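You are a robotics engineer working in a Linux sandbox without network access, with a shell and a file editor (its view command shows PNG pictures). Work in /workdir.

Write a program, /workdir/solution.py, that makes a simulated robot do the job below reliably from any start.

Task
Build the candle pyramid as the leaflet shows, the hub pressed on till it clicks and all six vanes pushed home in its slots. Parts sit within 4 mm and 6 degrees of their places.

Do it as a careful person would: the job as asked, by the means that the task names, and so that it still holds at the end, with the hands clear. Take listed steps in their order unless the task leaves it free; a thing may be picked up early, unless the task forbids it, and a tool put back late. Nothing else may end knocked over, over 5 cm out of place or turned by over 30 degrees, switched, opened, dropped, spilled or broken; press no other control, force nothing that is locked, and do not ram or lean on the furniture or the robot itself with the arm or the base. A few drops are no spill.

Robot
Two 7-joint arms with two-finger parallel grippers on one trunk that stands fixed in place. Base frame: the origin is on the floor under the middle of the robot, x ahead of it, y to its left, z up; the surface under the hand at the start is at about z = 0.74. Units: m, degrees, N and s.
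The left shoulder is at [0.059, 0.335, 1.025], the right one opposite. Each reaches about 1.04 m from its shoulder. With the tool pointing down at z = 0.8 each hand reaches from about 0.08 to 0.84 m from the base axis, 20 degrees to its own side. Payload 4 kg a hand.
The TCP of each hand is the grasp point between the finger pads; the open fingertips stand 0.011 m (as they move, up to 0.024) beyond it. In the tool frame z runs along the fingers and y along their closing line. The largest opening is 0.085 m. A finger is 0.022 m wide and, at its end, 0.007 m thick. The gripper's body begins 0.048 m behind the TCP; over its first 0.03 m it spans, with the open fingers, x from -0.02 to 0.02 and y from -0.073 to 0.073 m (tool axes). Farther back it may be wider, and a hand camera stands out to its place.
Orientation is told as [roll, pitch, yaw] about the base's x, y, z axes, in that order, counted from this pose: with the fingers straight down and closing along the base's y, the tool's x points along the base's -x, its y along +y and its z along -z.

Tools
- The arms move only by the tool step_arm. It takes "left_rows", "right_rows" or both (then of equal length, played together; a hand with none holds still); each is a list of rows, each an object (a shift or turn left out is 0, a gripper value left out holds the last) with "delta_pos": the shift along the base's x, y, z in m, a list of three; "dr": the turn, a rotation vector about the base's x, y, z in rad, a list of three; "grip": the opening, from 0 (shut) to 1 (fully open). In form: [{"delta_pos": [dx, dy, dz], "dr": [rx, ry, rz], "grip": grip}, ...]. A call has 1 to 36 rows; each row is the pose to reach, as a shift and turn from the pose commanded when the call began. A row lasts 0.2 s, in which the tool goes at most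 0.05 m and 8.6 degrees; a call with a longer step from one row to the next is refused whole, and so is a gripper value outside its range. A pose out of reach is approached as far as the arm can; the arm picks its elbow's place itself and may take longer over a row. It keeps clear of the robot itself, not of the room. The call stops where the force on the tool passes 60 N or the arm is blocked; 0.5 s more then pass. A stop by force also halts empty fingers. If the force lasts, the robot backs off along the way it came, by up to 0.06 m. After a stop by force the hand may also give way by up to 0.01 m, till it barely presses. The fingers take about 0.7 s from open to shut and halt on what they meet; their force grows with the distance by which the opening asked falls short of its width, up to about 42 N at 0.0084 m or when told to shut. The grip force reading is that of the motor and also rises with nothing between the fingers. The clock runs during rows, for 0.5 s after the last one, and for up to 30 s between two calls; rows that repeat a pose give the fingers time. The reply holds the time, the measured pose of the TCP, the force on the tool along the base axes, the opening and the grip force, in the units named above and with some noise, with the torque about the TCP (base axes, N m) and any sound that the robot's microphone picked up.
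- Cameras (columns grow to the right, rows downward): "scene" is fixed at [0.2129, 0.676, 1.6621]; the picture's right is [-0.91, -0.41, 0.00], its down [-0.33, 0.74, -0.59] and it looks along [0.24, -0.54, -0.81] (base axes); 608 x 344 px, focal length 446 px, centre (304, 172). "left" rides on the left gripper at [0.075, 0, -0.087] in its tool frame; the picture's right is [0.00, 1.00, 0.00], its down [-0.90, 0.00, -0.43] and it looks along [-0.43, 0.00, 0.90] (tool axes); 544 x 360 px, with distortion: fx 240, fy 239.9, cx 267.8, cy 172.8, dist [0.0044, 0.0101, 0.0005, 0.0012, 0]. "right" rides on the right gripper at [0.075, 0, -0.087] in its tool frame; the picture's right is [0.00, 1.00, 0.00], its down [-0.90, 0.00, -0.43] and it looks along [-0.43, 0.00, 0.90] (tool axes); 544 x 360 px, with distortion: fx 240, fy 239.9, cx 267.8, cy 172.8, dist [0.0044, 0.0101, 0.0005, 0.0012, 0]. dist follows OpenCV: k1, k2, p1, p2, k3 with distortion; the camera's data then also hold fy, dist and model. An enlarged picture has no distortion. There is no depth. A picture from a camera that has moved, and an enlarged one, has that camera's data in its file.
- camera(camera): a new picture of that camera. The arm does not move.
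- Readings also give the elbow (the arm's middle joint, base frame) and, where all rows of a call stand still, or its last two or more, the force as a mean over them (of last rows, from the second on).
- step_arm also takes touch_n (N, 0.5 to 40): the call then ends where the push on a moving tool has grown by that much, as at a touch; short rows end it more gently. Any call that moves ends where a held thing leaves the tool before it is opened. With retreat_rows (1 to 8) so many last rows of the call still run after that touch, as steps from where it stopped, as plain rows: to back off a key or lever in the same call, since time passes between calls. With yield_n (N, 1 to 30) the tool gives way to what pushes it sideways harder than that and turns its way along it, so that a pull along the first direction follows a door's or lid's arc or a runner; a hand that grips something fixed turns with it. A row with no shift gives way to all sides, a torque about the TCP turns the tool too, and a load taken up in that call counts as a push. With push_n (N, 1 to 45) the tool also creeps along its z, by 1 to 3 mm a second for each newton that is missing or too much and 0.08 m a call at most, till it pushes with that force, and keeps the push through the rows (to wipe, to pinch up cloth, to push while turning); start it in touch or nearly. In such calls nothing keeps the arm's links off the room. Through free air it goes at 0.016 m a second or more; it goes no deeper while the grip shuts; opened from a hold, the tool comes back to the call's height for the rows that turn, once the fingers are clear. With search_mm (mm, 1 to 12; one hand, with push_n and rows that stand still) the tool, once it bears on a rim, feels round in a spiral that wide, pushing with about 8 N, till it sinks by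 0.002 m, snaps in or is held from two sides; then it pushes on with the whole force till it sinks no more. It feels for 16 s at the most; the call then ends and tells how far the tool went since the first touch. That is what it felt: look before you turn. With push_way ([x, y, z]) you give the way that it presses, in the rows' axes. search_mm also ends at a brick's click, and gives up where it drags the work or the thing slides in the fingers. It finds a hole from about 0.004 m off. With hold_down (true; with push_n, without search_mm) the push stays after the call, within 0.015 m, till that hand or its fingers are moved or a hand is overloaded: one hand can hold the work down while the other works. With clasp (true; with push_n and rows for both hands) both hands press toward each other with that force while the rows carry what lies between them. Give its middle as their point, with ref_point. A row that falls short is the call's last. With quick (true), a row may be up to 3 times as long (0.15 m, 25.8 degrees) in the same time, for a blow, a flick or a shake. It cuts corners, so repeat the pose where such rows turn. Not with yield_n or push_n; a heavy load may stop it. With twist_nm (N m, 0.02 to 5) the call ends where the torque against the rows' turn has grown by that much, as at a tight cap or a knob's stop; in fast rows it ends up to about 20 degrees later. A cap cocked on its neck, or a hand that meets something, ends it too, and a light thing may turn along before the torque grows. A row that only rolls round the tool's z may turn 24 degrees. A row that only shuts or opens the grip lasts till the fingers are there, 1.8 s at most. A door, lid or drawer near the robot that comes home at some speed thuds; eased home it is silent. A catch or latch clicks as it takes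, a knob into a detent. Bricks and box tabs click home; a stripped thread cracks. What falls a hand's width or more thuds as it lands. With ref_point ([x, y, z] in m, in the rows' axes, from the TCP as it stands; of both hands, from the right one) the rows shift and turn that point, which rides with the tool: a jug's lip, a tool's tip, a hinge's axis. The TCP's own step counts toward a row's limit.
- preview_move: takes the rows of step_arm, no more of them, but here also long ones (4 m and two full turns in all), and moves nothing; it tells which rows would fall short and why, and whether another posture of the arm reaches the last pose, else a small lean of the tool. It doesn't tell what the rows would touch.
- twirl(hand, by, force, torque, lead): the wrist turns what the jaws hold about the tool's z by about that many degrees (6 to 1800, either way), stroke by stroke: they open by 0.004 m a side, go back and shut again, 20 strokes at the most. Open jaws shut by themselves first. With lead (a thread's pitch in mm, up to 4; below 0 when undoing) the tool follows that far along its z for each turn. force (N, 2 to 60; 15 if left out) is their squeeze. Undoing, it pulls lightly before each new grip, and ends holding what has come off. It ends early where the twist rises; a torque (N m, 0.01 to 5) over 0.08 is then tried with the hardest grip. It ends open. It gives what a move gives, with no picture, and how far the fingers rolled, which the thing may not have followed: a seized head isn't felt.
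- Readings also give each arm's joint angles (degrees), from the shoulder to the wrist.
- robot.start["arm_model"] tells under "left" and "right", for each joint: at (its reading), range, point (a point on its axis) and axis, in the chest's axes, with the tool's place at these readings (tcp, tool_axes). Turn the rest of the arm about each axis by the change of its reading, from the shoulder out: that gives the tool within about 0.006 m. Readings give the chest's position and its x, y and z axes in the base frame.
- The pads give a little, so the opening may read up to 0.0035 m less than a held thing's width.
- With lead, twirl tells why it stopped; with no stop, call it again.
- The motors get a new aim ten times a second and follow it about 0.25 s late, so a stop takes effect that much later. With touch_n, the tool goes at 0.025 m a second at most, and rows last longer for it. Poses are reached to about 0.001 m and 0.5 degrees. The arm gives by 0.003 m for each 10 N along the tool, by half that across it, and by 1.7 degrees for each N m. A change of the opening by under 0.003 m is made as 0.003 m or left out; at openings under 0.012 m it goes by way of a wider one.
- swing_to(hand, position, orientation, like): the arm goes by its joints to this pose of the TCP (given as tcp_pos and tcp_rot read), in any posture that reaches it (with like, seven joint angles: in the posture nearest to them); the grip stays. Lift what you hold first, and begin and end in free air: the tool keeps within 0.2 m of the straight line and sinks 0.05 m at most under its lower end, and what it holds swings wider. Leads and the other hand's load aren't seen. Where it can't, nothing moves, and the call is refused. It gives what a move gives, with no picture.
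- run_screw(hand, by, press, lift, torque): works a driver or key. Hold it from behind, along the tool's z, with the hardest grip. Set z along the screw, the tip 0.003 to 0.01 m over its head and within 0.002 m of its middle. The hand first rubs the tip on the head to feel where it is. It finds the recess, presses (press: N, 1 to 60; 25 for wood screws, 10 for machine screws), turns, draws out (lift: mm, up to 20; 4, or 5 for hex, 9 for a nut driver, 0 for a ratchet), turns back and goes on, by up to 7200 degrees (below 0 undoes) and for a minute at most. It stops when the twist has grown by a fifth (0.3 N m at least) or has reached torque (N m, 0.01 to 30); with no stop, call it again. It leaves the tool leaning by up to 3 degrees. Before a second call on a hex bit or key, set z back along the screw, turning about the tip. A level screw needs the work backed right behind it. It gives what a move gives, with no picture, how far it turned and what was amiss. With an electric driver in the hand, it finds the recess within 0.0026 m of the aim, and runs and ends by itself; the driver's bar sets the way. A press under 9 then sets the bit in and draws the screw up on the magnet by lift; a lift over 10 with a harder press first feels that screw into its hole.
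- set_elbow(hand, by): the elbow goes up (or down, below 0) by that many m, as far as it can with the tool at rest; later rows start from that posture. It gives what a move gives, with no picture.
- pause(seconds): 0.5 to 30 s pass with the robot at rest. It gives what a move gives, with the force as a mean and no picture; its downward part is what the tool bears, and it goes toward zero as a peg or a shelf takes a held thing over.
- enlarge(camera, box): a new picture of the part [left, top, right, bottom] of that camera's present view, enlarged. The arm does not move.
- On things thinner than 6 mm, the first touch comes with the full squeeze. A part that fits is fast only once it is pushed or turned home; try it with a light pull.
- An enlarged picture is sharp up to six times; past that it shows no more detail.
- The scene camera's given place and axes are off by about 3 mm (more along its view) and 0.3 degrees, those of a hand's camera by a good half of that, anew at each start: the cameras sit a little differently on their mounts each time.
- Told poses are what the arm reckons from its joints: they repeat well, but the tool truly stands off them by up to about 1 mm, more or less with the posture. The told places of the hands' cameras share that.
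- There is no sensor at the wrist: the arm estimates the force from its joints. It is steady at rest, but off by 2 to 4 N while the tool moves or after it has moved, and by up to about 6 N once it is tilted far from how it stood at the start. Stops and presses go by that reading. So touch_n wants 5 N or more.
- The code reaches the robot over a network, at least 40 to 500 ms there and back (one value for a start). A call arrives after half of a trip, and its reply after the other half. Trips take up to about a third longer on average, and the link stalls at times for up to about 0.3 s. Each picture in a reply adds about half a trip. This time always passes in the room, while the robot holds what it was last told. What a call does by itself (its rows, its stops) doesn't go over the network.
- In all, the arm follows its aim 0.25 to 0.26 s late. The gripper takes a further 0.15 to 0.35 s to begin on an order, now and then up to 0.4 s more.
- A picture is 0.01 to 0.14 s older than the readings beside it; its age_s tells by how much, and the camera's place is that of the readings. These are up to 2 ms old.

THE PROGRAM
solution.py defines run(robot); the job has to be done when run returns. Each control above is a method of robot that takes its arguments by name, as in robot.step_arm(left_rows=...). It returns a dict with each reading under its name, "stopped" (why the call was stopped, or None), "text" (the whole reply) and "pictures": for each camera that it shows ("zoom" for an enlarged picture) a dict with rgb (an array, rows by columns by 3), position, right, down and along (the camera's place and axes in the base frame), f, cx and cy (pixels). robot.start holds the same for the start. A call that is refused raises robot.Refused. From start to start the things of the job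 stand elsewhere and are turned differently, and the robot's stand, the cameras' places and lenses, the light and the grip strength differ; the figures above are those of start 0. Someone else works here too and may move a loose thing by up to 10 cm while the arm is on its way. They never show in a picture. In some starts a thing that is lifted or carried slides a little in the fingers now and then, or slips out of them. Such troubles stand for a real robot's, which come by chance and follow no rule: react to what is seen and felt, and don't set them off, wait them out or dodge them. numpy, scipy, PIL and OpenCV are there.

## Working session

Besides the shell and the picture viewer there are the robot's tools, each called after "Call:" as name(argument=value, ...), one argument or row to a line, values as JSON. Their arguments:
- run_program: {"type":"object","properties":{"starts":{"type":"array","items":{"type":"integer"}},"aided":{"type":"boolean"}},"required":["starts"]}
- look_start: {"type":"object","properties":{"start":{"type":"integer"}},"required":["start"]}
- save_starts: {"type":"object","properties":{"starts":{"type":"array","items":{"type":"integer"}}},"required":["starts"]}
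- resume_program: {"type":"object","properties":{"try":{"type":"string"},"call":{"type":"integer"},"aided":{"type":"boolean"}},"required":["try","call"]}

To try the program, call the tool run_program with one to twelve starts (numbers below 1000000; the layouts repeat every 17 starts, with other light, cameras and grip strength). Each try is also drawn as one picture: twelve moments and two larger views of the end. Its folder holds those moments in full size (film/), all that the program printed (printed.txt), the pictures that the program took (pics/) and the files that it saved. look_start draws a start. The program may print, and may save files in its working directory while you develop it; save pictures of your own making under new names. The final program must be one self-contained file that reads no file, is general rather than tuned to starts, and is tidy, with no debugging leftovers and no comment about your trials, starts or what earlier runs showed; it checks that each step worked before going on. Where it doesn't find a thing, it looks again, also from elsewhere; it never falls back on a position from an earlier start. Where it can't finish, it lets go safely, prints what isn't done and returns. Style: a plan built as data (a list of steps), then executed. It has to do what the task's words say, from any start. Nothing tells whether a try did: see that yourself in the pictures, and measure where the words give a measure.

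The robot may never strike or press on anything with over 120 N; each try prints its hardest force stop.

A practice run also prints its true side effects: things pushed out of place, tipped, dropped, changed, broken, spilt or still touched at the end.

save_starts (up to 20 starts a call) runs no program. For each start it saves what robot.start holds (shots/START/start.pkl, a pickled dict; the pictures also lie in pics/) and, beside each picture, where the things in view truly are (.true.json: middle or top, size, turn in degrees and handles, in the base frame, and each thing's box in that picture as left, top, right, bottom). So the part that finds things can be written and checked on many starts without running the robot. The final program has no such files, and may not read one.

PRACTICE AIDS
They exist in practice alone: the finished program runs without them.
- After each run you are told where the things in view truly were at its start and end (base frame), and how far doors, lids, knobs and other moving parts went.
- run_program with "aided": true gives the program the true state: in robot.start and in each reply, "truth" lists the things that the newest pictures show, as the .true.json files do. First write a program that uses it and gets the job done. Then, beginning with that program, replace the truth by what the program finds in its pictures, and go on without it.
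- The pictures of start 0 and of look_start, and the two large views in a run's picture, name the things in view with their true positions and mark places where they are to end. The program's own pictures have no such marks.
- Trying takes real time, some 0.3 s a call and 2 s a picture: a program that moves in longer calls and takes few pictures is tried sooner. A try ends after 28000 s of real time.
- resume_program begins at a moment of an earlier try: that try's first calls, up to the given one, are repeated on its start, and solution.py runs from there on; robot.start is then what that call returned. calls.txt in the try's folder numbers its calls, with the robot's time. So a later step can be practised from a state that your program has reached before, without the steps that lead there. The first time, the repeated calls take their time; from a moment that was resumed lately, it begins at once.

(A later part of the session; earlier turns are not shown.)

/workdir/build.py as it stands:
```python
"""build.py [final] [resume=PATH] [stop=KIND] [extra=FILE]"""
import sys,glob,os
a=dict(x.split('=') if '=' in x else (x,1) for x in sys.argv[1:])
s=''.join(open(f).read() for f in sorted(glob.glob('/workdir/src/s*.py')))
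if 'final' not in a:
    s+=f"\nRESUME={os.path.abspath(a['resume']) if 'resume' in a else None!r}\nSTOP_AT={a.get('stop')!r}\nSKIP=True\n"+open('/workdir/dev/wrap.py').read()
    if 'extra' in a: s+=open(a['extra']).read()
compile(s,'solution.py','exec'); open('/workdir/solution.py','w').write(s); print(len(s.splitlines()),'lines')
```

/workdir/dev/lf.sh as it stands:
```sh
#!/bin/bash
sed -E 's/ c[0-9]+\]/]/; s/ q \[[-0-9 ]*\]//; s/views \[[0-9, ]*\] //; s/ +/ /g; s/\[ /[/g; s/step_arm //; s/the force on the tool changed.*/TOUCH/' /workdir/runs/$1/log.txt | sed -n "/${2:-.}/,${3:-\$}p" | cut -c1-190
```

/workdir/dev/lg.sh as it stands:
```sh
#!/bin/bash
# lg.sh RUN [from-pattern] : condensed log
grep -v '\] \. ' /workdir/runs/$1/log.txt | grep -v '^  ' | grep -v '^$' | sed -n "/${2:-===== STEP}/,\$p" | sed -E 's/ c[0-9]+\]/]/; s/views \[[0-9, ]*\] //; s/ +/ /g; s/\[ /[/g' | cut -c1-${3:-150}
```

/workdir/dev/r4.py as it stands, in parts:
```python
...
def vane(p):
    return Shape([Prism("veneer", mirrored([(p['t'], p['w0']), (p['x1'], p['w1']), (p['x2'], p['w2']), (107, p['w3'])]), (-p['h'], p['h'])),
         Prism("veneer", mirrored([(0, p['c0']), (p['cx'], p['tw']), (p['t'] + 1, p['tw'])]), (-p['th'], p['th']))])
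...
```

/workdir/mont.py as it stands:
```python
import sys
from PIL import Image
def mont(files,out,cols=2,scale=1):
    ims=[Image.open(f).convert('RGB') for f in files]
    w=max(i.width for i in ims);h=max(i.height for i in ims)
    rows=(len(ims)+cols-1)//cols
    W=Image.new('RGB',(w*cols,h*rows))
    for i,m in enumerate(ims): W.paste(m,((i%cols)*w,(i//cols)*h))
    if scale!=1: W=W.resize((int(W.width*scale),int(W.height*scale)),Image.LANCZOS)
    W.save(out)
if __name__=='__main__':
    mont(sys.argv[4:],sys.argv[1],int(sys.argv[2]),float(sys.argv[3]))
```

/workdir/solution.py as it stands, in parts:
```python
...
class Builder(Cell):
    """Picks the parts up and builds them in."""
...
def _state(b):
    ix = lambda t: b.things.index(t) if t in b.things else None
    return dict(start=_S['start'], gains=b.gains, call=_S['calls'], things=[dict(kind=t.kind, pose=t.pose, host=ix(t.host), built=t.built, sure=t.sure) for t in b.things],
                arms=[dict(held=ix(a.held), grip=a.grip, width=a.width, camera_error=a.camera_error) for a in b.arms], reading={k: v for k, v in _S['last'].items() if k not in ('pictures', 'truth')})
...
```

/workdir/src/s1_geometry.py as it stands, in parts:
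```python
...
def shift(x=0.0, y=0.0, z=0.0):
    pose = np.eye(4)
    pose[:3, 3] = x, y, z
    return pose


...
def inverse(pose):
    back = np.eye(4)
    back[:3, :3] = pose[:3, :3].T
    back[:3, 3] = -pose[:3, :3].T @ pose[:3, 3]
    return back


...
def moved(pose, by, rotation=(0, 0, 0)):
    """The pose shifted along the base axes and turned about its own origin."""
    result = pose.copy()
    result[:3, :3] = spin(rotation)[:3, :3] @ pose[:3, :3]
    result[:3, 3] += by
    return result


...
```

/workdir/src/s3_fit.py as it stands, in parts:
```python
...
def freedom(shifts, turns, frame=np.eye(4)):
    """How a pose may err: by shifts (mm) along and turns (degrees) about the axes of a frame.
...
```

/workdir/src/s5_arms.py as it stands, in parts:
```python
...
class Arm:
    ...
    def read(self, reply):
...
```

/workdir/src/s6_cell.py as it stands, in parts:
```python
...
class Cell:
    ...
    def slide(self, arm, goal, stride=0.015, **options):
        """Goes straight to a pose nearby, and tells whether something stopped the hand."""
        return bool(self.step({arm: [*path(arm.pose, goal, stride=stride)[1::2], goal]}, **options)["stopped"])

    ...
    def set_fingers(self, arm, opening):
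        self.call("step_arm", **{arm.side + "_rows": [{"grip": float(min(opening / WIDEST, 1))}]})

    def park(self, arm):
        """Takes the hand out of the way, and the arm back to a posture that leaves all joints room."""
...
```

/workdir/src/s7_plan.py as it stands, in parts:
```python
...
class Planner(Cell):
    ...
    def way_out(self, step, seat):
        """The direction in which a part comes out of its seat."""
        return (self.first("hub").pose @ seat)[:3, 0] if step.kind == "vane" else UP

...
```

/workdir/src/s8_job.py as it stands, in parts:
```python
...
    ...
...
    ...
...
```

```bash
        for k, cost in itertools.islice(cheapest_clear(arm, tools, costs, openings, ways_out, self.things), 12):
            near, lifted = backed(tools[k], APPROACH), moved(tools[k], UP * LIFT)
            route = find_route(arm, arm.pose, arm.joints, near, hand_spheres(openings[k]), self.things, self.other(arm).parked)
            after = route and self.can_follow(arm, route.joints, [near, tools[k], lifted])
            if after:
                yield cost + route.cost, *options[k], lifted, after[0]

    def direct_plans(self, arm, step, parts):
        """Yields ways to grasp one of the parts from which the same hand can build it in."""
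        for cost, part, grasp, lifted, joints in self.picks(arm, parts, self.usable(arm, step, parts[0])):
            onward = self.way_to_seat(arm, step, grasp, *self.choices(step, part), lifted, joints, self.other(arm).parked)
            if onward:
                yield cost + onward[2], arm, part, grasp

    def relay_plans(self, arm, step, parts):
        """Yields ways to lift one of the parts from which the other hand can take it over."""
        for cost, part, grasp, lifted, joints in self.picks(arm, parts, GRASPS[step.kind] + LIFTS.get(step.kind, [])):
            meeting = self.meeting(arm, step, part, grasp, lifted, joints)
            if meeting:
                yield cost + meeting[2], arm, part, grasp

    def meeting(self, giver, step, part, held, start, joints):
        """The other hand's grasp of a held part, the route to where the hands meet, and their cost."""
        taker, things, rng = self.other(giver), self.without(part), np.random.default_rng(0)
        in_the_way = placed(held.pose[None], hand_spheres(held.width + ROOM_TO_LET_GO))[0]
        grasps = [grasp._replace(pose=own @ grasp.pose) for grasp in self.usable(taker, step, part) if grasp.cost < 12
                  for own in SYMMETRIES.get(step.kind, ROUND)[::1 if step.kind == "vane" else 3]]
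        grasps = [grasp for grasp in grasps if 0.004 < between_bodies(placed(np.array(
            [backed(grasp.pose, APPROACH * share) for share in (0, 0.5, 1)]), hand_spheres(grasp.width + ROOM_TO_GRASP)), in_the_way).min()]
        if not grasps:
            return None
        poses = spins(Rotation.random(3000, rng).as_rotvec())
        poses[:, :3, 3] = rng.uniform([0.35, -0.3, 0.92], [0.6, 0.3, 1.15], (len(poses), 3))
        above_base = np.linalg.norm(poses[:, :2, 3] - self.first("base").pose[:2, 3], axis=1) < 0.2
        costs = np.array([taker.strain(poses @ grasp.pose) + grasp.cost for grasp in grasps])
        totals = costs.min(axis=0) + giver.strain(poses @ held.pose) + above_base + 3 * poses[:, 2, 3]
        outline = np.r_[hand_spheres(held.width), load_spheres(part.shape, inverse(held.pose))]
        for k in np.argsort(totals)[:10]:
            grasp, offer = grasps[costs[:, k].argmin()], poses[k] @ held.pose
            tool = poses[k] @ grasp.pose
            route = find_route(giver, start, joints, offer, outline, things, taker.parked)
            if not route or gaps(placed(np.array([offer]), outline), things)[0] < 0.02:
                continue
            body = np.r_[placed(offer[None], outline)[0], giver.link_spheres(giver.posture(route.joints)[1][None])[0]]
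            way = find_route(taker, taker.park, np.radians(PARK_JOINTS), backed(tool, APPROACH),
                             hand_spheres(grasp.width + ROOM_TO_GRASP), things, body)
            if (way and gaps(placed(tool[None], hand_spheres(WIDEST)), things)[0] > 0.02
                    and self.can_follow(taker, way.joints, [backed(tool, APPROACH), tool])
                    and self.can_follow(giver, route.joints, [offer, backed(offer, APPROACH)])):
                return grasp, route, totals[k] + route.cost + way.cost
        return None
E
python3 - <<'E'
def sub(f,a,b):
    s=open(f).read(); assert a in s,(f,a); open(f,'w').write(s.replace(a,b,1))
sub('/workdir/src/s5_arms.py','''        self.read(start)
''','''        self.read(start)
        self.parked = self.body_at(self.park, np.radians(PARK_JOINTS))
''')
E
cat > src/s8_job.py <<'E'


# ---------------------------------------------------------------- building

class Builder(Planner):
    """Picks the parts up, builds them in, and sets right what goes wrong."""

    # ---- picking up

    def fetch(self, step):
        """Picks up a part for the step, a stray one first, and returns the arm that holds it."""
        parts = [thing for thing in self.things if thing.kind == step.kind and not thing.built]
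        for part in parts:
            if not part.sure:
                self.inspect(part)
        parts = [part for part in parts if not part.host] or parts
        for planner in (self.direct_plans, self.relay_plans):
            plans = [plan for arm in self.arms for plan in itertools.islice(planner(arm, step, parts), 2)]
            if plans:
                _, arm, part, grasp = min(plans, key=lambda plan: plan[0])
                self.park(self.other(arm))
                self.grasp(arm, part, grasp)
                self.slide(arm, moved(arm.pose, UP * LIFT), stride=0.008)
                self.check_hold(arm)
                return arm if planner == self.direct_plans else self.hand_over(arm, step)
        parts[0].sure = False
        raise Trouble(f"no grasp of the {step.kind} is free")

    def grasp(self, arm, part, grasp):
        self.set_fingers(arm, grasp.width + ROOM_TO_GRASP)
        self.travel(arm, backed(part.pose @ grasp.pose, APPROACH))
        loose = freedom([2.5, 2.5, 1], [2, 2, 2], shift(*part.middle()))
        part.sure = self.measure(part, [self.look(arm, part.corners())], loose, 0.007)
        if not part.sure:
            raise Trouble(f"the {part.kind} is not where it was")
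        tool = part.pose @ grasp.pose
        self.slide(arm, backed(tool, 0.6 * APPROACH))
        if self.slide(arm, tool, touch_n=10) and length(arm.pose[:3, 3] - tool[:3, 3]) > 0.003:
            part.sure = False
            self.slide(arm, backed(tool, APPROACH))
            raise Trouble(f"something is in the way of the fingers at the {part.kind}")
        self.set_fingers(arm, 0)
        arm.held, arm.grip, arm.width, part.host = part, inverse(grasp.pose), grasp.width, None
        self.check_hold(arm)

    def holds(self, arm):
        return max(arm.width - 0.009, 0.0012) < arm.opening < arm.width + 0.006

    def check_hold(self, arm):
        if not self.holds(arm):
            raise Trouble(f"the {arm.held.kind} is not in the fingers")

    def let_go(self, arm):
        """Opens the fingers a little and draws them back."""
        arm.held = None
        self.set_fingers(arm, arm.opening + ROOM_TO_LET_GO)
        self.slide(arm, backed(arm.pose, APPROACH))

    def find_in_hand(self, arm, views):
        """Measures how the held part sits in the fingers, in which it may have slid or swung."""
        part, pads = arm.held, backed(arm.pose, -0.012)
        loose, others = freedom([2.5, 0.5, 2.5], [1.5, 4, 2], pads), self.without(part)
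        best = fit(part.shape, part.pose, views, loose, others, 0.007)
        if best.quality < 0.45:
            for swing, slip in itertools.product(range(-36, 37, 9), (0, 9 * MM, 18 * MM)):
                pose = moved(pads @ turn("y", swing) @ inverse(pads) @ part.pose, -UP * slip)
                match = fit(part.shape, pose, views, loose, others, 0.007)
                best = match if match.quality > best.quality + 0.03 else best
        if best.quality < SEEN:
            raise Trouble(f"the {part.kind} is not seen in the fingers")
        self.relocate(part, best.pose)

    def hand_over(self, giver, step):
        """Passes the held part to the other hand, and returns that arm."""
        part, taker = giver.held, self.other(giver)
        self.park(taker)
        self.find_in_hand(giver, [self.look(giver, part.corners())])
        meeting = self.meeting(giver, step, part, Grasp(inverse(giver.grip), giver.width, 0), giver.pose, giver.joints)
        if not meeting:
            raise Trouble(f"the hands find no place to pass the {part.kind} on")
        self.play(giver, meeting[1].poses)
        self.check_hold(giver)
        self.find_in_hand(giver, [self.look(giver, part.corners())])
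        self.grasp(taker, part, meeting[0])
        self.let_go(giver)
        self.park(giver)
        return taker

    # ---- parts that go in from above

    def sight(self, arm, host, seat):
        """Measures the held part and what takes it in one picture."""
        part, base = arm.held, self.first("base")
        around = carry(host.pose @ seat, [(x, y, 0.01) for x, y in ring(0.04 if part.shape.reach < 0.05 else 0.08, 8)])
        views = [self.look(arm, np.r_[part.corners(), around])]
        self.find_in_hand(arm, views)
        if part.kind == "hub":
            cross = self.first("cross")
            match = fit(cross.shape, cross.pose, views, freedom([2, 2, 0.5], [0.3, 0.3, 1], cross.pose), self.without(cross))
            base.sure = match.quality >= SEEN
            self.relocate(base, moved(base.pose, base.sure * (match.pose - cross.pose)[:3, 3]))
        else:
            base.sure = self.measure(host, views, self.play_of(host))
        if not base.sure:
            raise Trouble(f"the {host.kind} is not where it was")

    @staticmethod
    def play_of(host):
        if host.kind == "base":
            return freedom([2, 2, 0.5], [0.1, 0.1, 1], host.pose)
        return freedom([1, 1, 0.5], [2, 2, 5], host.pose)

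    def true_up(self, turntable):
        """Measures how the turntable is turned and how it leans."""
        views, start = self.look_round(turntable, 0.005), aligned(turntable.pose, UP)
        match = fit_turned("turntable", start, views, lambda pose: self.play_of(turntable), self.without(turntable), 0.006)
        if match.quality < SEEN:
            self.first("base").sure = False
            raise Trouble("the turntable is not where it was")
        self.relocate(turntable, match.pose)
        cross = self.first("cross")
        if cross.built:
            self.measure(cross, views, freedom([1, 1, 1], [0.5, 0.5, 1], cross.pose))

    def go_to_seat(self, arm, step, seats, things):
        """Carries the held part in front of the best of the seats, and returns that."""
        grasp = Grasp(inverse(arm.grip), arm.width, 0)
        way = self.way_to_seat(arm, step, grasp, seats, things, arm.pose, arm.joints, self.other(arm).body())
        if not way:
            raise Stuck(f"there is no free way for the {step.kind}")
        self.play(arm, way[1].poses)
        self.check_hold(arm)
        return way[0]

    def bring(self, arm, step):
        """Carries the held part over a free seat, sights both, and returns the seat."""
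        for _ in range(4):
            seat, grip = self.go_to_seat(arm, step, *self.choices(step, arm.held)), arm.grip
            self.sight(arm, self.first(step.host), seat)
            by, rotation = between(grip, arm.grip)
            if length(by) < 0.005 and length(rotation) < 0.06:
                return seat
        raise Trouble(f"the {step.kind} keeps sliding in the fingers")

    def thread(self, arm, tool):
        """Slips the cross over the tip of the shaft and leads it down to the posts."""
        turntable, cross = self.first("turntable"), arm.held
        self.measure(turntable, [self.look(arm, turntable.corners())], self.play_of(turntable))
        tip = carry(turntable.pose, UP * SHAFT_TOP * MM)
        over = moved(tool, tip - carry(tool @ arm.grip, cross.shape.middle) + UP * CROSS_TOP * MM / 2)
        self.slide(arm, moved(over, UP * 0.004))
        return not (self.slide(arm, moved(over, -UP * 0.008), stride=0.003, touch_n=6)
                    or self.slide(arm, moved(tool, UP * 0.016), stride=0.005, touch_n=8))

    def lower(self, arm, step, seat, feel):
        """Lowers the held part into its seat, feeling round for it if asked, and tells whether it got there."""
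        tool = self.first(step.host).pose @ seat @ inverse(arm.grip)
        if step.kind != "cross":
            self.slide(arm, moved(tool, UP * (step.depth + 0.004)))
        elif not self.thread(arm, tool):
            return False
        self.heard = ""
        self.slide(arm, moved(tool, UP * (-0.006 if step.force else 0.0005)), stride=0.003, touch_n=8)
        self.check_hold(arm)
        note("touch", step.kind, (arm.pose[:3, 3] - tool[:3, 3]) / MM)
        if feel and (arm.pose - tool)[2, 3] > 0.005:
            self.step({arm: [arm.pose] * 8}, push_n=10, push_way=[0, 0, -1], search_mm=3)
        if (arm.pose - tool)[2, 3] > 0.005:
            return False
        place = arm.pose
        for force in (20, 28, 36, 45, 45) if step.kind == "hub" else [step.force] * (step.force > 0):
            if "snap" not in self.heard:
                self.step({arm: [moved(place, UP * (arm.pose - place)[2, 3])] * 8}, push_n=force, push_way=[0, 0, -1])
                note("pushed", step.kind, force, (arm.pose[:3, 3] - tool[:3, 3]) / MM, self.heard)
        self.slide(arm, moved(place, UP * (arm.pose - place)[2, 3]))
        return "snap" in self.heard or (arm.pose - tool)[2, 3] < (0.0 if step.kind == "hub" else 0.0035)

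    def build_in(self, arm, step):
        """Sets the held part into a seat from above, lets go, and checks that it sits there."""
        part, host = arm.held, self.first(step.host)
        for attempt in range(4):
            seat = self.bring(arm, step)
            if self.lower(arm, step, seat, feel=attempt > 0):
                break
            self.slide(arm, moved(arm.pose, UP * (step.depth + HOVER - (part.pose - host.pose @ seat)[2, 3])), stride=0.008)
        else:
            raise Trouble(f"the {step.kind} does not go into its seat")
        views = [self.look(arm, part.corners())]
        self.let_go(arm)
        views.append(self.look(arm, part.corners()))
        part.pose = host.pose @ seat
        part.sure = self.measure(part, views, freedom([0.7, 0.7, 2], [1.5, 1.5, 2], part.pose))
        note("left at", show(inverse(host.pose @ seat) @ part.pose))
        if not part.sure:
            raise Trouble(f"the {step.kind} does not sit in its seat")
        part.host, part.built = host, True

    # ---- the vanes

    def gauge_rotor(self, arm):
        """Measures the hub with the vanes that it has, however it has turned."""
        hub, *vanes = self.rotor()
        blades = [solid for vane in vanes for solid in vane_solids(inverse(hub.pose) @ vane.pose)]
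        shape, others = Shape(hub.shape.solids + blades, hub.shape.marks), self.without(hub, *vanes)
        views = [self.look(arm, carry(hub.pose, [(x, y, 0.013) for x, y in ring(0.12 if vanes else 0.04, 12)]))]
        centred = fit(hub.shape, hub.pose, views, freedom([2, 2, 0.5], [0.5, 0.5, 1], hub.pose), others, 0.006)
        if centred.quality < SEEN:
            self.first("base").sure = False
            raise Trouble("the hub is not where it was")
        shape = shape if vanes else TURNS["hub"][0]
        loose = freedom([0.5] * 3, [0.5, 0.5, 2.5], centred.pose)
        best = None
        for yaw in sorted(np.arange(-180, 180, 6) if vanes else np.arange(-30, 30, 6), key=abs):
            match = fit(shape, centred.pose @ turn("z", yaw), views, loose, others, 0.007 if vanes else 0.003)
            best = match if not best or match.quality > best.quality + 0.02 else best
            if vanes and best.quality > 0.55:
                break
        self.turn_rotor_to(best.pose)

    def turn_rotor_to(self, pose):
        """Moves the hub in the model, and turns the turntable along."""
        hub, turntable = self.first("hub"), self.first("turntable")
        self.relocate(turntable, turntable.pose @ turn("z", heading(pose[:3, 0]) - heading(hub.pose[:3, 0])))
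        self.relocate(hub, pose)

    def take_knob(self, arm, yaw):
        """Brings the open fingers round the hub's knob."""
        self.set_fingers(arm, KNOB.width + ROOM_TO_GRASP)
        self.travel(arm, backed(self.on_knob(yaw), 0.06))
        self.gauge_rotor(arm)
        self.slide(arm, backed(self.on_knob(yaw), 0.03))
        if self.slide(arm, self.on_knob(yaw), touch_n=8) and (arm.pose - self.on_knob(yaw))[2, 3] > 0.003:
            raise Trouble("something is in the way of the fingers at the hub")

    def turn_rotor(self, arm, degrees):
        """Turns the hub by its knob, stroke by stroke, and leaves the open fingers as they stood."""
        rest, strokes = arm.pose, int(np.ceil(abs(degrees) / 65)) * (abs(degrees) > 3)
        for _ in range(strokes):
            stroke = UP * np.radians(degrees / strokes)
            first, last = moved(rest, 0, -stroke), rest
            if not self.can_follow(arm, arm.joints, [rest, first]):
                first, last = rest, moved(rest, 0, stroke)
            self.slide(arm, first, stride=0.04)
            self.set_fingers(arm, KNOB.width - 0.003)
            self.slide(arm, last, stride=0.03)
            self.turn_rotor_to(moved(self.first("hub").pose, 0, stroke))
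            self.set_fingers(arm, KNOB.width + ROOM_TO_LET_GO)
        self.slide(arm, rest, stride=0.04)

    def sight_vane(self, arm, vane, seat):
        """Measures a vane and the hub with both cameras, each across its line of sight, and returns how far out it stands."""
        hub = self.first("hub")
        views = [self.look(hand, np.r_[hub.corners(), vane.corners()]) for hand in self.arms]
        if not self.measure(hub, views, freedom([1.5, 1.5, 1], [1, 1, 3], hub.pose)):
            raise Trouble("the hub is not where it was")
        if arm.held:
            self.find_in_hand(arm, views)
        elif not self.measure(vane, views, freedom([4, 1, 1], [1, 1, 1], vane.pose), 0.009):
            raise Trouble("the vane is not in its slot")
        weights, offsets = [], []
        for view in views:
            tang, slot = (fit(thing.shape, thing.pose, [view], freedom([1] * 3, [0.2] * 3, thing.pose), self.without(thing), 0.002).pose
                          for thing in (vane, hub))
            sight = unit(view.camera[:3, 3] - tang[:3, 3])
            weights.append(np.eye(3) - 0.99 * np.outer(sight, sight))
            offsets.append(weights[-1] @ (tang - slot @ seat)[:3, 3])
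        offset = np.linalg.solve(sum(weights), sum(offsets))
        self.relocate(vane, moved(vane.pose, offset + (hub.pose @ seat - vane.pose)[:3, 3]))
        rel = inverse(hub.pose @ seat) @ vane.pose
        note("vane rel", rel[:3, 3] / MM, np.degrees(between(np.eye(4), rel)[1]))
        return offset @ (hub.pose @ seat)[:3, 0]

    def press(self, arm, goal, way, limit):
        """Drives a hand toward the goal till it pushes that hard, while the other one keeps the hub in its place.

        Both arms give under the push, so they are steered against that, and are then let back together.
        """
        holder, calm = self.other(arm), arm.force
        brace, given = moved(holder.pose, -way * 0.0012), {hand: np.zeros(6) for hand in self.arms}
        rest = holder.pose
        for _ in range(24):
            left, push = (goal - arm.pose)[:3, 3] @ way, (calm - arm.force) @ way
            note("press", "%.1f mm %.1f N" % (left / MM, push), "side %.1f" % length(np.cross(calm - arm.force, way)), "hub", (holder.pose - rest)[:3, 3] / MM, self.heard)
            if left < 0.001 or push > limit:
                break
            aims = {arm: moved(goal, -way * max(left - 0.003, 0)), holder: brace}
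            if self.step({hand: [aim] * 2 for hand, aim in aims.items()})["stopped"]:
                break
            for hand, aim in aims.items():
                given[hand] += np.concatenate(between(hand.pose, aim))
        shares = np.linspace(0.2, 1, 5)
        self.step({hand: [moved(hand.pose, *np.split(-given[hand] * share, 2)) for share in shares] for hand in self.arms})
        note("eased", arm.force - calm, holder.force, (holder.pose - rest)[:3, 3] / MM)
        return push

    def start_vane(self, arm, step, seat):
        """Pushes the held vane into its slot as far as the grip bears, and tells whether it sticks there."""
        hub, vane = self.first("hub"), arm.held
        for _ in range(4):
            before = vane.pose
            self.sight_vane(arm, vane, seat)
            near = hub.pose @ seat @ shift(step.depth + 0.003)
            settled = length((vane.pose - near)[:3, 3]) < 0.0025
            self.slide(arm, near @ inverse(arm.grip))
            if settled:
                break
        self.press(arm, hub.pose @ seat @ shift(0.004) @ inverse(arm.grip), -self.way_out(step, seat), 26)
        self.check_hold(arm)
        return self.sight_vane(arm, vane, seat) < step.depth - 0.006

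    def push_vane_home(self, arm, step, vane, seat, grip):
        """Presses on the end of a vane with the shut fingertips, and tells whether it is home then."""
        hub, corner = self.first("hub"), np.array([9.5, 3.5, 22.5]) * MM
        pusher = moved(inverse(grip), np.array([VANE_LENGTH * MM, 0, 0]) - carry(inverse(grip), corner))
        self.slide(arm, moved(arm.pose, self.way_out(step, seat) * 0.05))
        self.set_fingers(arm, 0)
        for force in (step.force, step.force + 8):
            self.slide(arm, vane.pose @ shift(0.008) @ pusher)
            self.slide(arm, vane.pose @ shift(-0.004) @ pusher, stride=0.003, touch_n=5)
            self.press(arm, hub.pose @ seat @ shift(-0.012) @ pusher, -self.way_out(step, seat), force)
            self.slide(arm, moved(arm.pose, self.way_out(step, seat) * 0.012))
            vane.pose = hub.pose @ seat
            if self.sight_vane(arm, vane, seat) < 0.0015:
                return True
        return False

    def slot_in(self, arm, step):
        """One hand turns a free slot toward the other and holds the hub, while that one pushes its vane home."""
        hub, vane, holder = self.first("hub"), arm.held, self.other(arm)
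        grasp = Grasp(inverse(arm.grip), arm.width, 0)
        way = self.way_to_seat(arm, step, grasp, *self.choices(step, vane), arm.pose, arm.joints, holder.parked)
        if not way:
            raise Stuck("there is no free way for the vane")
        station = heading(self.way_out(step, way[0]))
        self.take_knob(holder, station + 90)
        turns = [(wrapped(station - heading(self.way_out(step, seat))), seat) for seat in self.free_seats(step)]
        degrees, slot = min(turns, key=lambda option: abs(option[0]))
        self.turn_rotor(holder, degrees)
        self.set_fingers(holder, 0)
        self.measure(hub, [self.look(holder, hub.corners())], freedom([1.5, 1.5, 0.5], [0.5, 0.5, 3], hub.pose))
        seat = self.go_to_seat(arm, step, [slot @ own for own in SYMMETRIES["vane"]], self.without(vane))
        for _ in range(3):
            if self.start_vane(arm, step, seat):
                break
            self.press(arm, moved(arm.pose, self.way_out(step, seat) * 0.014), self.way_out(step, seat), 26)
        else:
            raise Trouble("the vane does not go into its slot")
        grip, arm.held, vane.host, vane.built = arm.grip, None, hub, True
        self.set_fingers(arm, arm.width + ROOM_TO_LET_GO)
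        home = self.push_vane_home(arm, step, vane, seat, grip)
        self.let_go(holder)
        if not home:
            print("A vane does not go quite home.")

    # ---- the whole job

    def to_do(self):
        """The steps of the plan that are not done."""
        built = collections.Counter(thing.kind for thing in self.things if thing.built)
        return [step for k, step in enumerate(PLAN) if [other.kind for other in PLAN[:k]].count(step.kind) >= built[step.kind]]

    def take_stock(self):
        """Looks for the base if it has been moved, and for the parts that have gone astray."""
        missing = collections.Counter(step.kind for step in PLAN) - collections.Counter(thing.kind for thing in self.things)
        if missing or not self.first("base").sure:
            views = self.overview()
            if not self.first("base").sure:
                self.find_base(views)
            for kind in missing.elements():
                self.spot(kind, views)

    def recover(self):
        """Strikes a lost part from the model, frees the empty hands, and takes both out of the way."""
        for arm in self.arms:
            if arm.held:
                self.set_fingers(arm, 0)
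                if not self.holds(arm):
                    part, arm.held = arm.held, None
                    if self.other(arm).held is not part:
                        self.things.remove(part)
        for arm in sorted(self.arms, key=lambda arm: bool(arm.held)):
            if not arm.held and arm.opening < WIDEST - 0.02:
                self.set_fingers(arm, arm.opening + ROOM_TO_LET_GO)
            self.park(arm)

    def carry_out(self, step):
        self.take_stock()
        arm = next((arm for arm in self.arms if arm.held), None)
        if step.host == "turntable":
            self.true_up(self.first("turntable"))
        arm = arm or self.fetch(step)
        (self.slot_in if step.kind == "vane" else self.build_in)(arm, step)

    def work(self):
        troubles, troubled = 0, False
        while self.to_do() and troubles < PATIENCE:
            try:
                if troubled:
                    self.recover()
                if not self.surveyed:
                    self.survey()
                troubled = False
                self.carry_out(self.to_do()[0])
            except Trouble:
                troubles, troubled = troubles + 1, True
        for arm in self.arms:
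            self.park(arm)


def run(robot):
    builder = Builder(robot)
    builder.work()
    for kind, count in collections.Counter(step.kind for step in builder.to_do()).items():
        print(f"Not built in: {count} x {kind}")
E
python3 - <<'E'
def sub(f,a,b):
    s=open(f).read(); assert a in s,(f,a); open(f,'w').write(s.replace(a,b,1))
sub('/workdir/src/s1_geometry.py','''    """Something did not work as it should have."""
''','''    """Something did not work as it should have."""


class Stuck(Trouble):
    """The part cannot be built in as it is held."""
''')
sub('/workdir/src/s7_plan.py',"ROOM_TO_GRASP, ROOM_TO_LET_GO = 0.018, 0.01\n","ROOM_TO_GRASP, ROOM_TO_LET_GO = 0.018, 0.01\nPATIENCE = 8\n")
sub('/workdir/src/s6_cell.py',"self.rng, self.overviews = np.random.default_rng(1), 0","self.rng, self.overviews, self.surveyed = np.random.default_rng(1), 0, False")
open('/workdir/src/s6_cell.py','a').write("        self.surveyed = True\n")
f='/workdir/dev/wrap.py'
sub(f,"tool=v.hand.pose, opening=v.opening)","hands=[(h.pose, h.opening) for h in v.hands])")
sub(f,"v = _look(self, arm, points); v.n","v = _look(self, arm, points)\n    for h, a in zip(v.hands, self.arms): h.opening = a.opening\n    v.n")
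sub(f,"_S['last'] = {**_S['last'], **r}","_S['last'] = {**_S['last'], **{k: v for k, v in r.items() if 'times;' not in k and 'stopped in' not in k}}")
sub(f,"a.read(st['reading'])\n","a.read(st['reading'])\n    b.surveyed = True; b.overviews = 1\n")
sub(f,"""        if SKIP: PLAN = PLAN[sum(t['built'] for t in st['things']):]\n""","")
sub(f,"else: note(name, show(m[0])","else: note(name, show(m[0])")
sub(f,"""            if name == 'fit': _keep(""","""            if name == 'fit' and _S.get('many') is not None: _S['many'].append((a, m))
            elif name == 'fit': _keep(""")
open(f,'a').write('''def _wrapmany(name):
    f = getattr(Builder, name)
    def g(self, *a, **k):
        _S['many'] = []
        try: return f(self, *a, **k)
        finally:
            many, _S['many'] = _S['many'], None
            if name == 'gauge_rotor' and many: many = many[1:] or many
            if many:
                x, m = max(many, key=lambda p: p[1].quality); _keep(f'{name}[{len(many)}]', _kind(x[0]) if _kind(x[0]) != '?' else 'hub', many[0][0][1], m, x[2], x[4])
    setattr(Builder, name, g)
for _n in ('find_in_hand', 'gauge_rotor'): _wrapmany(_n)
''')
sub('/workdir/dev/ov.py',"d['side'],np.eye(4),d['tool'],d['opening'])","d['side'],np.eye(4),[Thing('hand',p,hand_shape(o)) for p,o in d.get('hands') or [(d['tool'],d['opening'])]])")
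E
grep -n "View(\|\.hand\b" dev/lib.py dev/fake.py dev/base.py dev/refine.py; cat dev/fake.py
```

```text
dev/lib.py:10:    v=View(pic,None,corr,np.eye(4),opening); v.hand.pose=v.told@inverse(CAMERA); return v
"""offline planner test: python3 fake.py STATE.pkl ... (vision is stubbed)"""
import sys,glob,os,pickle
src=''.join(open(f).read() for f in sorted(glob.glob('/workdir/src/s*.py')))+"\nRESUME=None\nSTOP_AT=None\nSKIP=True\n"+open('/workdir/dev/wrap.py').read()
open('/tmp/fake_src.py','w').write(src); exec(compile(src,'/tmp/fake_src.py','exec'))
class Fake:
    class Refused(Exception): pass
    def __init__(s,st):
        s.start=st['start']; s.r=dict(st['reading']); s.arms={h:Arm(s.start,h) for h in('left','right')}; s.t=0; s.b=None
        for a in s.arms.values(): a.read(s.r)
    def reply(s,stop=None):
        for h,a in s.arms.items():
            s.r[h+'_tcp_pos']=a.pose[:3,3].round(4).tolist(); s.r[h+'_tcp_rot']=Rotation.from_matrix((a.pose@FINGERS_DOWN)[:3,:3]).as_euler('xyz',degrees=True).round(2).tolist()
            s.r[h+'_joint angles']=np.degrees(a.joints).tolist(); s.r[h+'_gripper_width']=a.opening
        return dict(s.r,stopped=stop,text='',time=s.t)
    def step_arm(s,touch_n=None,**k):
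        stop=None
        for h,a in s.arms.items():
            rows=k.get(h+'_rows')
            if not rows: continue
            assert len(rows)<=36
            P=[moved(a.pose,np.array(r.get('delta_pos',[0,0,0.])),r.get('dr',[0,0,0])) for r in rows]
            for p,q in zip([a.pose]+P,P):
                by,ro=between(p,q); assert length(by)<=0.05 and length(ro)<=np.radians(8.6),(by,ro)
            s.t+=0.2*len(rows)+0.7
            if 'grip' in rows[0]:
                g=rows[0]['grip']; a.opening=g*WIDEST if g else s.b.closing
            m=s.b.arms[h=='right']
            if touch_n and m.held is not None and hasattr(s.b,'fake_stop'): P=s.b.fake_stop(m,P)
            fine=[x for p,q in zip([a.pose]+P,P) for x in (blend(p,q,.5),q)]
            f=a.follow(a.joints,fine)
            if f is None: stop='cannot follow'
            else: a.joints,a.pose=f[0],P[-1]
        return s.reply(stop)
    def pause(s,seconds): s.t+=seconds; return s.reply()
    def swing_to(s,hand,position,orientation,like):
        a=s.arms[hand]; a.joints=np.radians(like); a.pose=a.posture(a.joints)[0]; s.t+=2; return s.reply()
class V: n=0
def fake_look(self,arm,points=None):
    v=V(); v.camera=arm.pose@arm.mount; _S['views']+=1; return v
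Cell.look=fake_look
Cell.measure=lambda *a,**k:True
def _ins(self,thing): self.look_round(thing,0.02); thing.sure=True
Cell.inspect=_ins
Builder.true_up=lambda self,host:self.look_round(host,0.005)
_g=Builder.grasp
def _grasp(self,arm,part,grasp,*a,**k):
    self.closing=grasp.width; note('GRASP',arm.side,part.kind,show(part.pose),'tool',show(part.pose@grasp.pose@FINGERS_DOWN)); return _g(self,arm,part,grasp,*a,**k)
Builder.grasp=_grasp
def trial(st):
    _S.update(start=st['start'],last=st['reading'],calls=0,views=0); f=Fake(st); b=Builder(f); f.b=b; _restore(b,st); t0=time.time()
    for i,step in enumerate(PLAN[sum(t.built for t in b.things):]):
        try: _carry_out(b,step)
        except Trouble as e: return f'FAIL {i} {step.kind}: {e}'
    return f'ok sim {f.t:.0f}s cpu {time.time()-t0:.0f}s calls {_S["calls"]} views {_S["views"]}'
if __name__=='__main__':
    files=[os.path.abspath(f) for f in sys.argv[1:]]
    os.makedirs('/tmp/fake',exist_ok=True); os.chdir('/tmp/fake')
    if os.path.exists('log.txt'): os.remove('log.txt')
    for f in files: print(f[-30:],trial(pickle.load(open(f,'rb'))),flush=True)
```

```bash
cd /workdir && sed -i 's/v=View(pic,None,corr,np.eye(4),opening); v.hand.pose=v.told@inverse(CAMERA); return v/v=View(pic,None,corr,[]); v.hands=[Thing("hand",v.told@inverse(CAMERA),hand_shape(opening))]; return v/' dev/lib.py && cat > dev/x5.py <<'E'

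_slot = Builder.slot_in
def _one(self, arm, step):
    _slot(self, arm, step)
    if sum(t.built and t.kind == 'vane' for t in self.things) >= 2: pickle.dump(_state(self), open(f"state_{_S['calls']}.pkl", 'wb')); raise SystemExit
Builder.slot_in = _one
PATIENCE = 1
E
python3 build.py resume=runs/013_start0/state_322.pkl extra=dev/x5.py && python3 -m pyflakes solution.py 2>/dev/null | head
```

```text
2047 lines
```

Call:
resume_program(
  try="013_start0",
  call=322,
)

```text
start 0: the program ran to its end; ended at 743 s after 55 calls; force stops 0; side effects: advent hub is still touched; picture: runs/017_start0/film.png
truly, at the start (base frame, m): pyramid base middle [0.395, 0.041, 0.758], turned -4.0 degrees; pyramid turntable middle [0.536, 0.46, 0.844], turned 172.0 degrees; skep figure middle [0.509, 0.291, 0.777], turned -65.0 degrees; apple tree figure middle [0.647, 0.342, 0.773], turned -171.0 degrees; turned post middle [0.446, 0.411, 0.844], turned -89.0 degrees; beeswax candle middle [0.361, 0.409, 0.79], turned -89.0 degrees; turned post middle [0.448, 0.347, 0.844], turned -89.0 degrees; beeswax candle middle [0.363, 0.345, 0.79], turned -89.0 degrees; turned post middle [0.449, 0.283, 0.844], turned -89.0 degrees; beeswax candle middle [0.364, 0.281, 0.79], turned -89.0 degrees; turned post middle [0.45, 0.219, 0.844], turned -89.0 degrees; beeswax candle middle [0.365, 0.217, 0.79], turned -89.0 degrees; pyramid cross middle [0.545, -0.286, 0.77], turned -91.0 degrees; pyramid vane middle [0.449, -0.182, 0.771], turned -91.0 degrees; pyramid vane middle [0.446, -0.307, 0.771], turned -91.0 degrees; pyramid vane middle [0.402, -0.181, 0.771], turned -91.0 degrees
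truly, at the end (base frame, m): pyramid base middle [0.395, 0.041, 0.758], turned -4.0 degrees; pyramid turntable middle [0.452, 0.471, 1.041], turned -22.0 degrees; skep figure middle [0.48, 0.459, 0.984], turned -45.0 degrees; apple tree figure middle [0.429, 0.484, 0.995], turned 112.0 degrees; turned post middle [0.328, 0.046, 0.845], turned -64.0 degrees; beeswax candle middle [0.453, -0.024, 0.793], turned -139.0 degrees; turned post middle [0.391, -0.026, 0.845], turned -153.0 degrees; beeswax candle middle [0.337, 0.109, 0.793], turned -93.0 degrees; turned post middle [0.463, 0.037, 0.845], turned -50.0 degrees; beeswax candle middle [0.33, -0.017, 0.793], turned 132.0 degrees; turned post middle [0.4, 0.109, 0.845], turned -63.0 degrees; beeswax candle middle [0.462, 0.1, 0.793], turned -34.0 degrees; pyramid cross middle [0.45, 0.471, 0.981], turned 23.0 degrees; pyramid vane middle [0.449, -0.182, 0.771], turned -91.0 degrees; pyramid vane middle [0.508, 0.518, 1.137], turned 39.0 degrees; pyramid vane middle [0.402, -0.181, 0.771], turned -91.0 degrees
Not built in: 5 x vane
```

```bash
cd /workdir && dev/lg.sh 017_start0 "===== STEP" 170 | grep -v '\] fit vane.*\|\] fit hub' 
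```

```text
[322 0s] ===== STEP vane
[332 685s] gauge_rotor[10] hub q 0.61 n 99 moved [0.02 -0.1 -0.04] [-0.04 -0.14 0.99] -> [394.7 40.65 946.78] tilt 0.3@162 yaw -2.9
[344 702s] find_in_hand[1] vane q 0.66 n 200 moved [-1.04 1.6 -0.5 ] [-0.12 0.11 0.53] -> [388.91 -8.62 958.56] tilt 45.0@176 yaw -93.6
[344 702s] vane rel [36.78 -2. 0.18] [-0.12 0.31 0.58]
[347 704s] find_in_hand[1] vane q 0.70 n 221 moved [0.07 -0.44 -0.33] [-0.17 -0.15 -0.06] -> [391.66 7.33 960.55] tilt 45.6@176 yaw -94.3
[347 704s] vane rel [20.58 0.5 0.24] [0.49 -0.15 -0.13]
[348 705s] press 17.0 mm 0.0 N side 0.0 hub [0. 0. 0.] 
[349 706s] press 14.0 mm 1.5 N side 0.4 hub [-0.2 -1.4 0. ] 
[350 707s] press 12.4 mm 2.7 N side 0.3 hub [0.2 0.3 -0.2] 
[351 708s] press 12.0 mm 9.6 N side 0.9 hub [0.1 0.3 -0.2] 
[352 709s] press 10.6 mm 12.0 N side 1.0 hub [0.2 0.1 -0.2] 
[353 710s] press 6.3 mm 10.0 N side 1.8 hub [0.3 -0.6 -0.2] 
[354 712s] press 3.8 mm 11.9 N side 2.1 hub [0. -0.8 -0.2] 
[355 713s] press 1.8 mm 13.3 N side 2.9 hub [-0.1 0.6 -0.2] 
[356 714s] press 0.9 mm 15.7 N side 2.8 hub [0.8 -0.2 0.1] 
[357 715s] eased [0.4 -1.2 -1.5] [-0.9 2.5 1.6] [0.5 -0.6 0.1]
[359 715s] find_in_hand[1] vane q 0.76 n 205 moved [-0.4 -0.2 -0.41] [0.02 -0.2 -0.05] -> [392.76 22.68 959. ] tilt 45.2@176 yaw -94.2
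[359 715s] vane rel [4.93 -0.8 -0.35] [0.07 -0.58 -0.14]
[364 723s] press 12.9 mm 0.0 N side 0.0 hub [0. 0. 0.] 
[365 724s] press 9.7 mm -0.6 N side 1.3 hub [-0.6 -1.2 0.1] 
[366 725s] press 7.1 mm 0.5 N side 2.2 hub [0.7 -1.2 0. ] 
[367 726s] press 4.3 mm 1.2 N side 1.3 hub [-0.3 -1.3 0.1] 
[368 727s] press 1.1 mm 1.1 N side 1.7 hub [-0.4 -1.3 0.1] 
[369 728s] press -0.2 mm 1.9 N side 1.0 hub [0.3 -1. 0. ] 
[370 730s] eased [0.6 -1.9 0.8] [0.4 2.4 4.8] [0.3 -1. 0. ]
[373 731s] TROUBLE the vane is not in its slot
[377 743s] END
```

```bash
cd /workdir && dev/lf.sh 017_start0 | grep '^\[3\(59\|6[0-4]\|7[0-3]\) ' | cut -c1-170; python3 mont.py pics/m.png 2 1 $(ls runs/017_start0/pics/*zoom.png | tail -4)
```

```text
[359 715s] fit hub q 0.74 n 357 moved [0.2 -0.47 -0.23] [0.13 -0.04 0.43] -> [394.36 40.72 946.97] tilt 0.2@-154 yaw 26.4
[359 715s] find_in_hand[1] vane q 0.76 n 205 moved [-0.4 -0.2 -0.41] [0.02 -0.2 -0.05] -> [392.76 22.68 959. ] tilt 45.2@176 yaw -94.2
[359 715s] fit vane q 0.72 n 147 moved [0.01 -0.06 -0.1 ] [-0.02 -0.01 -0.02] -> [392.79 22.62 958.89] tilt 45.2@176 yaw -94.2
[359 715s] fit hub q 0.77 n 259 moved [-0.23 -0.46 -0.28] [0.04 -0. -0.01] -> [394.14 40.27 946.69] tilt 0.2@-145 yaw 26.3
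[359 715s] fit vane q 0.87 n 58 moved [0.2 0.48 0.23] [0.01 0.01 0.02] -> [392.95 23.16 959.24] tilt 45.2@176 yaw -94.1
[359 715s] fit hub q 0.69 n 103 moved [0.67 0.26 0.59] [-0.06 0.03 -0.04] -> [395.02 40.95 947.56] tilt 0.1@-173 yaw 26.3
[359 715s] vane rel [4.93 -0.8 -0.35] [0.07 -0.58 -0.14]
[360 717s] . right 1 0.15294117647058825 [0.4007, -0.0639, 0.9731] [-48.6, 19.4, -115.2] F [-0.7, -2.0, -0.3] w 0.0127 
[361 719s] . right 5 [0.3974, -0.1139, 0.9733] [-48.5, 19.4, -115.3] F [-1.1, -1.3, 1.9] w 0.0127 
[362 720s] . right 1 0.0 [0.3974, -0.1137, 0.9733] [-48.5, 19.4, -115.2] F [-1.1, -1.2, 1.9] w 0.0 
[363 721s] . right 2 [0.3918, -0.1113, 0.9725] [-48.5, 19.4, -115.2] F [-0.7, -2.4, 0.4] w 0.0 
[364 723s] . right 5 {'touch_n': 5} [0.3924, -0.0995, 0.9728] [-48.6, 19.4, -115.2] F [-0.6, -2.8, -0.7] w 0.0 
[364 723s] press 12.9 mm 0.0 N side 0.0 hub [0. 0. 0.] 
[370 730s] . left 5 [0.3955, 0.0394, 0.9963] [-0.2, -0.2, -4.0] F [0.4, 2.4, 4.8] w 0.018 
[370 730s] . right 5 [0.3945, -0.0865, 0.9729] [-49.0, 19.7, -114.9] F [0.0, -4.7, 0.1] w 0.0 
[370 730s] eased [0.6 -1.9 0.8] [0.4 2.4 4.8] [0.3 -1. 0. ]
[371 731s] . right 2 [0.3937, -0.0989, 0.9726] [-49.0, 19.7, -114.9] F [-1.5, -2.3, 0.5] w 0.0 
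[373 731s] fit hub q 0.67 n 331 moved [1.31 -1.07 0.37] [0.36 0.35 -0.41] -> [395.53 39.8 947.34] tilt 0.5@-66 yaw 25.9
[373 731s] fit vane q 0.17 n 351 moved [4.24 -2.09 0.24] [-0.21 0.07 2.34] -> [396.71 24.76 960.29] tilt 44.7@178 yaw -91.7
[373 731s] TROUBLE the vane is not in its slot
```

View /workdir/pics/m.png

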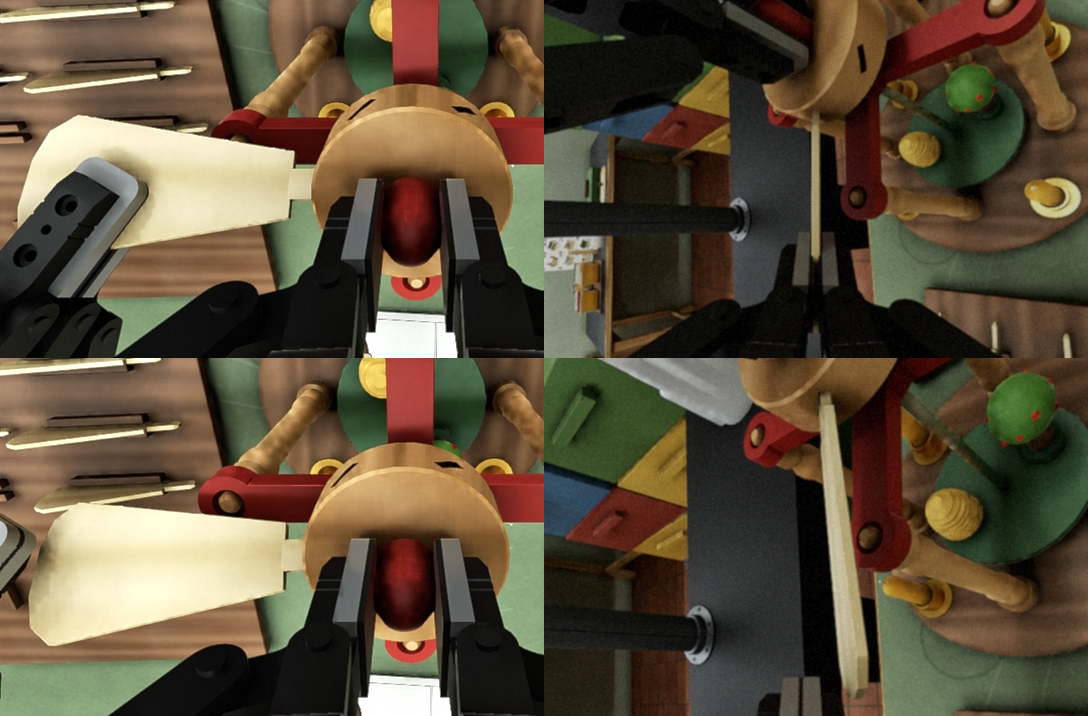

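```bash
cd /workdir && python3 - <<'E'
def sub(f,a,b):
    s=open(f).read(); assert a in s,(f,a); open(f,'w').write(s.replace(a,b,1))
f='src/s8_job.py'
sub(f,'''hub.pose @ seat @ shift(0.004) @ inverse(arm.grip), -self.way_out(step, seat), 26)''','''hub.pose @ seat @ shift(-0.008) @ inverse(arm.grip), -self.way_out(step, seat), 26)''')
sub(f,'''freedom([4, 1, 1], [1, 1, 1], vane.pose), 0.009)''','''freedom([3, 0.7, 0.7], [2, 3, 3], vane.pose @ shift(0.01)), 0.014)''')
sub(f,'''        self.slide(arm, moved(arm.pose, self.way_out(step, seat) * 0.05))
        self.set_fingers(arm, 0)
''','''        self.slide(arm, moved(arm.pose, self.way_out(step, seat) * 0.05))
        if self.sight_vane(arm, vane, seat) < 0.0015:
            return True
        self.set_fingers(arm, 0)
''')
sub(f,'''        for arm in self.arms:
            self.park(arm)


def run''','''        self.recover()


def run''')
E
python3 build.py resume=runs/013_start0/state_322.pkl extra=dev/x5.py
```

```text
2048 lines
```

Call:
resume_program(
  try="013_start0",
  call=322,
)

```text
start 0: the program ran to its end; ended at 767 s after 70 calls; force stops 0; side effects: advent vane0 is still touched; picture: runs/018_start0/film.png
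truly, at the start (base frame, m): pyramid base middle [0.395, 0.041, 0.758], turned -4.0 degrees; pyramid turntable middle [0.536, 0.46, 0.844], turned 172.0 degrees; skep figure middle [0.509, 0.291, 0.777], turned -65.0 degrees; apple tree figure middle [0.647, 0.342, 0.773], turned -171.0 degrees; turned post middle [0.446, 0.411, 0.844], turned -89.0 degrees; beeswax candle middle [0.361, 0.409, 0.79], turned -89.0 degrees; turned post middle [0.448, 0.347, 0.844], turned -89.0 degrees; beeswax candle middle [0.363, 0.345, 0.79], turned -89.0 degrees; turned post middle [0.449, 0.283, 0.844], turned -89.0 degrees; beeswax candle middle [0.364, 0.281, 0.79], turned -89.0 degrees; turned post middle [0.45, 0.219, 0.844], turned -89.0 degrees; beeswax candle middle [0.365, 0.217, 0.79], turned -89.0 degrees; pyramid cross middle [0.545, -0.286, 0.77], turned -91.0 degrees; pyramid vane middle [0.449, -0.182, 0.771], turned -91.0 degrees; pyramid vane middle [0.446, -0.307, 0.771], turned -91.0 degrees; pyramid vane middle [0.402, -0.181, 0.771], turned -91.0 degrees
truly, at the end (base frame, m): pyramid base middle [0.395, 0.041, 0.758], turned -4.0 degrees; pyramid turntable middle [0.395, 0.041, 0.862], turned -178.0 degrees; skep figure middle [0.366, 0.04, 0.805], turned 161.0 degrees; apple tree figure middle [0.425, 0.042, 0.815], turned -40.0 degrees; turned post middle [0.328, 0.046, 0.845], turned -64.0 degrees; beeswax candle middle [0.453, -0.025, 0.793], turned -138.0 degrees; turned post middle [0.391, -0.027, 0.845], turned -153.0 degrees; beeswax candle middle [0.337, 0.109, 0.793], turned -93.0 degrees; turned post middle [0.463, 0.037, 0.845], turned -50.0 degrees; beeswax candle middle [0.33, -0.017, 0.793], turned 132.0 degrees; turned post middle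 [0.4, 0.109, 0.845], turned -64.0 degrees; beeswax candle middle [0.462, 0.099, 0.793], turned -34.0 degrees; pyramid cross middle [0.396, 0.041, 0.926], turned -94.0 degrees; pyramid vane middle [0.377, -0.075, 0.969], turned -94.0 degrees; pyramid vane middle [0.363, -0.017, 0.961], turned -119.0 degrees; pyramid vane middle [0.399, -0.305, 0.771], turned -91.0 degrees
<run_path>.Trouble: the left hand did not get through: None
```

```bash
cd /workdir && dev/lg.sh 018_start0 "===== STEP" 150 | grep -v '\] fit vane.*\|\] fit hub\|find_in_hand' 
```

```text
[322 0s] ===== STEP vane
[332 685s] gauge_rotor[10] hub q 0.65 n 99 moved [0.04 -0.05 -0.09] [0.04 -0.2 1.06] -> [394.84 40.71 946.69] tilt 0.4@179 yaw -2.9
[344 701s] vane rel [36.01 -1.98 0.88] [-0.14 0.63 0.41]
[347 703s] vane rel [21.11 0.13 0.13] [-0.2 0.03 -0.12]
[348 704s] press 29.2 mm 0.0 N side 0.0 hub [0. 0. 0.] 
[349 706s] press 25.5 mm 0.0 N side 0.4 hub [0.2 -0.6 0. ] 
[350 707s] press 24.7 mm 5.6 N side 0.8 hub [0. -0.3 0. ] 
[351 708s] press 23.3 mm 8.5 N side 1.7 hub [0.7 0.5 0.2] 
[352 709s] press 22.1 mm 12.7 N side 4.5 hub [0.3 0.7 -0.1] 
[353 710s] press 18.5 mm 9.4 N side 2.0 hub [0.1 -0.8 0. ] 
[354 711s] press 15.1 mm 10.9 N side 1.5 hub [0.1 -0.9 0. ] 
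[355 712s] press 13.7 mm 11.6 N side 2.4 hub [-0.2 -0.5 0. ] 
[356 713s] press 11.6 mm 15.0 N side 2.6 hub [1. 0. -0.1] 
[357 714s] press 10.7 mm 19.2 N side 2.4 hub [0.3 0.8 -0.1] 
[358 715s] press 8.0 mm 17.4 N side 3.1 hub [-0.2 -0.6 -0.1] 
[359 716s] press 6.6 mm 22.2 N side 0.9 hub [0.1 0.6 -0.2] 
[360 717s] press 6.6 mm 25.8 N side 1.8 hub [0. 0.5 -0.2] 
[361 718s] press 6.5 mm 28.2 N side 4.9 hub [-0.4 -0.6 -0.1] 
[362 720s] eased [-0.3 -1.6 4.1] [-1.7 0.9 1.5] [-0.7 -0.5 -0.1]
[364 720s] vane rel [-0.35 -0.86 -0.81] [0.43 -1.29 -0.3 ]
[368 723s] vane rel [-0.04 -1.04 -0.75] [0.14 -1.29 -0.12]
[370 727s] ===== STEP vane
[381 747s] gauge_rotor[60] hub q 0.39 n 151 moved [0.08 0.03 0.04] [-0.01 -0.01 -0.08] -> [393.3 28.48 959.29] tilt 45.3@175 yaw -93.9
[389 759s] TROUBLE the hub is not where it was
[392 766s] TROUBLE the left hand did not get through: None
[392 766s] Traceback (most recent call last):
<run_path>.Trouble: the left hand did not get through: None
[392 766s] END
```

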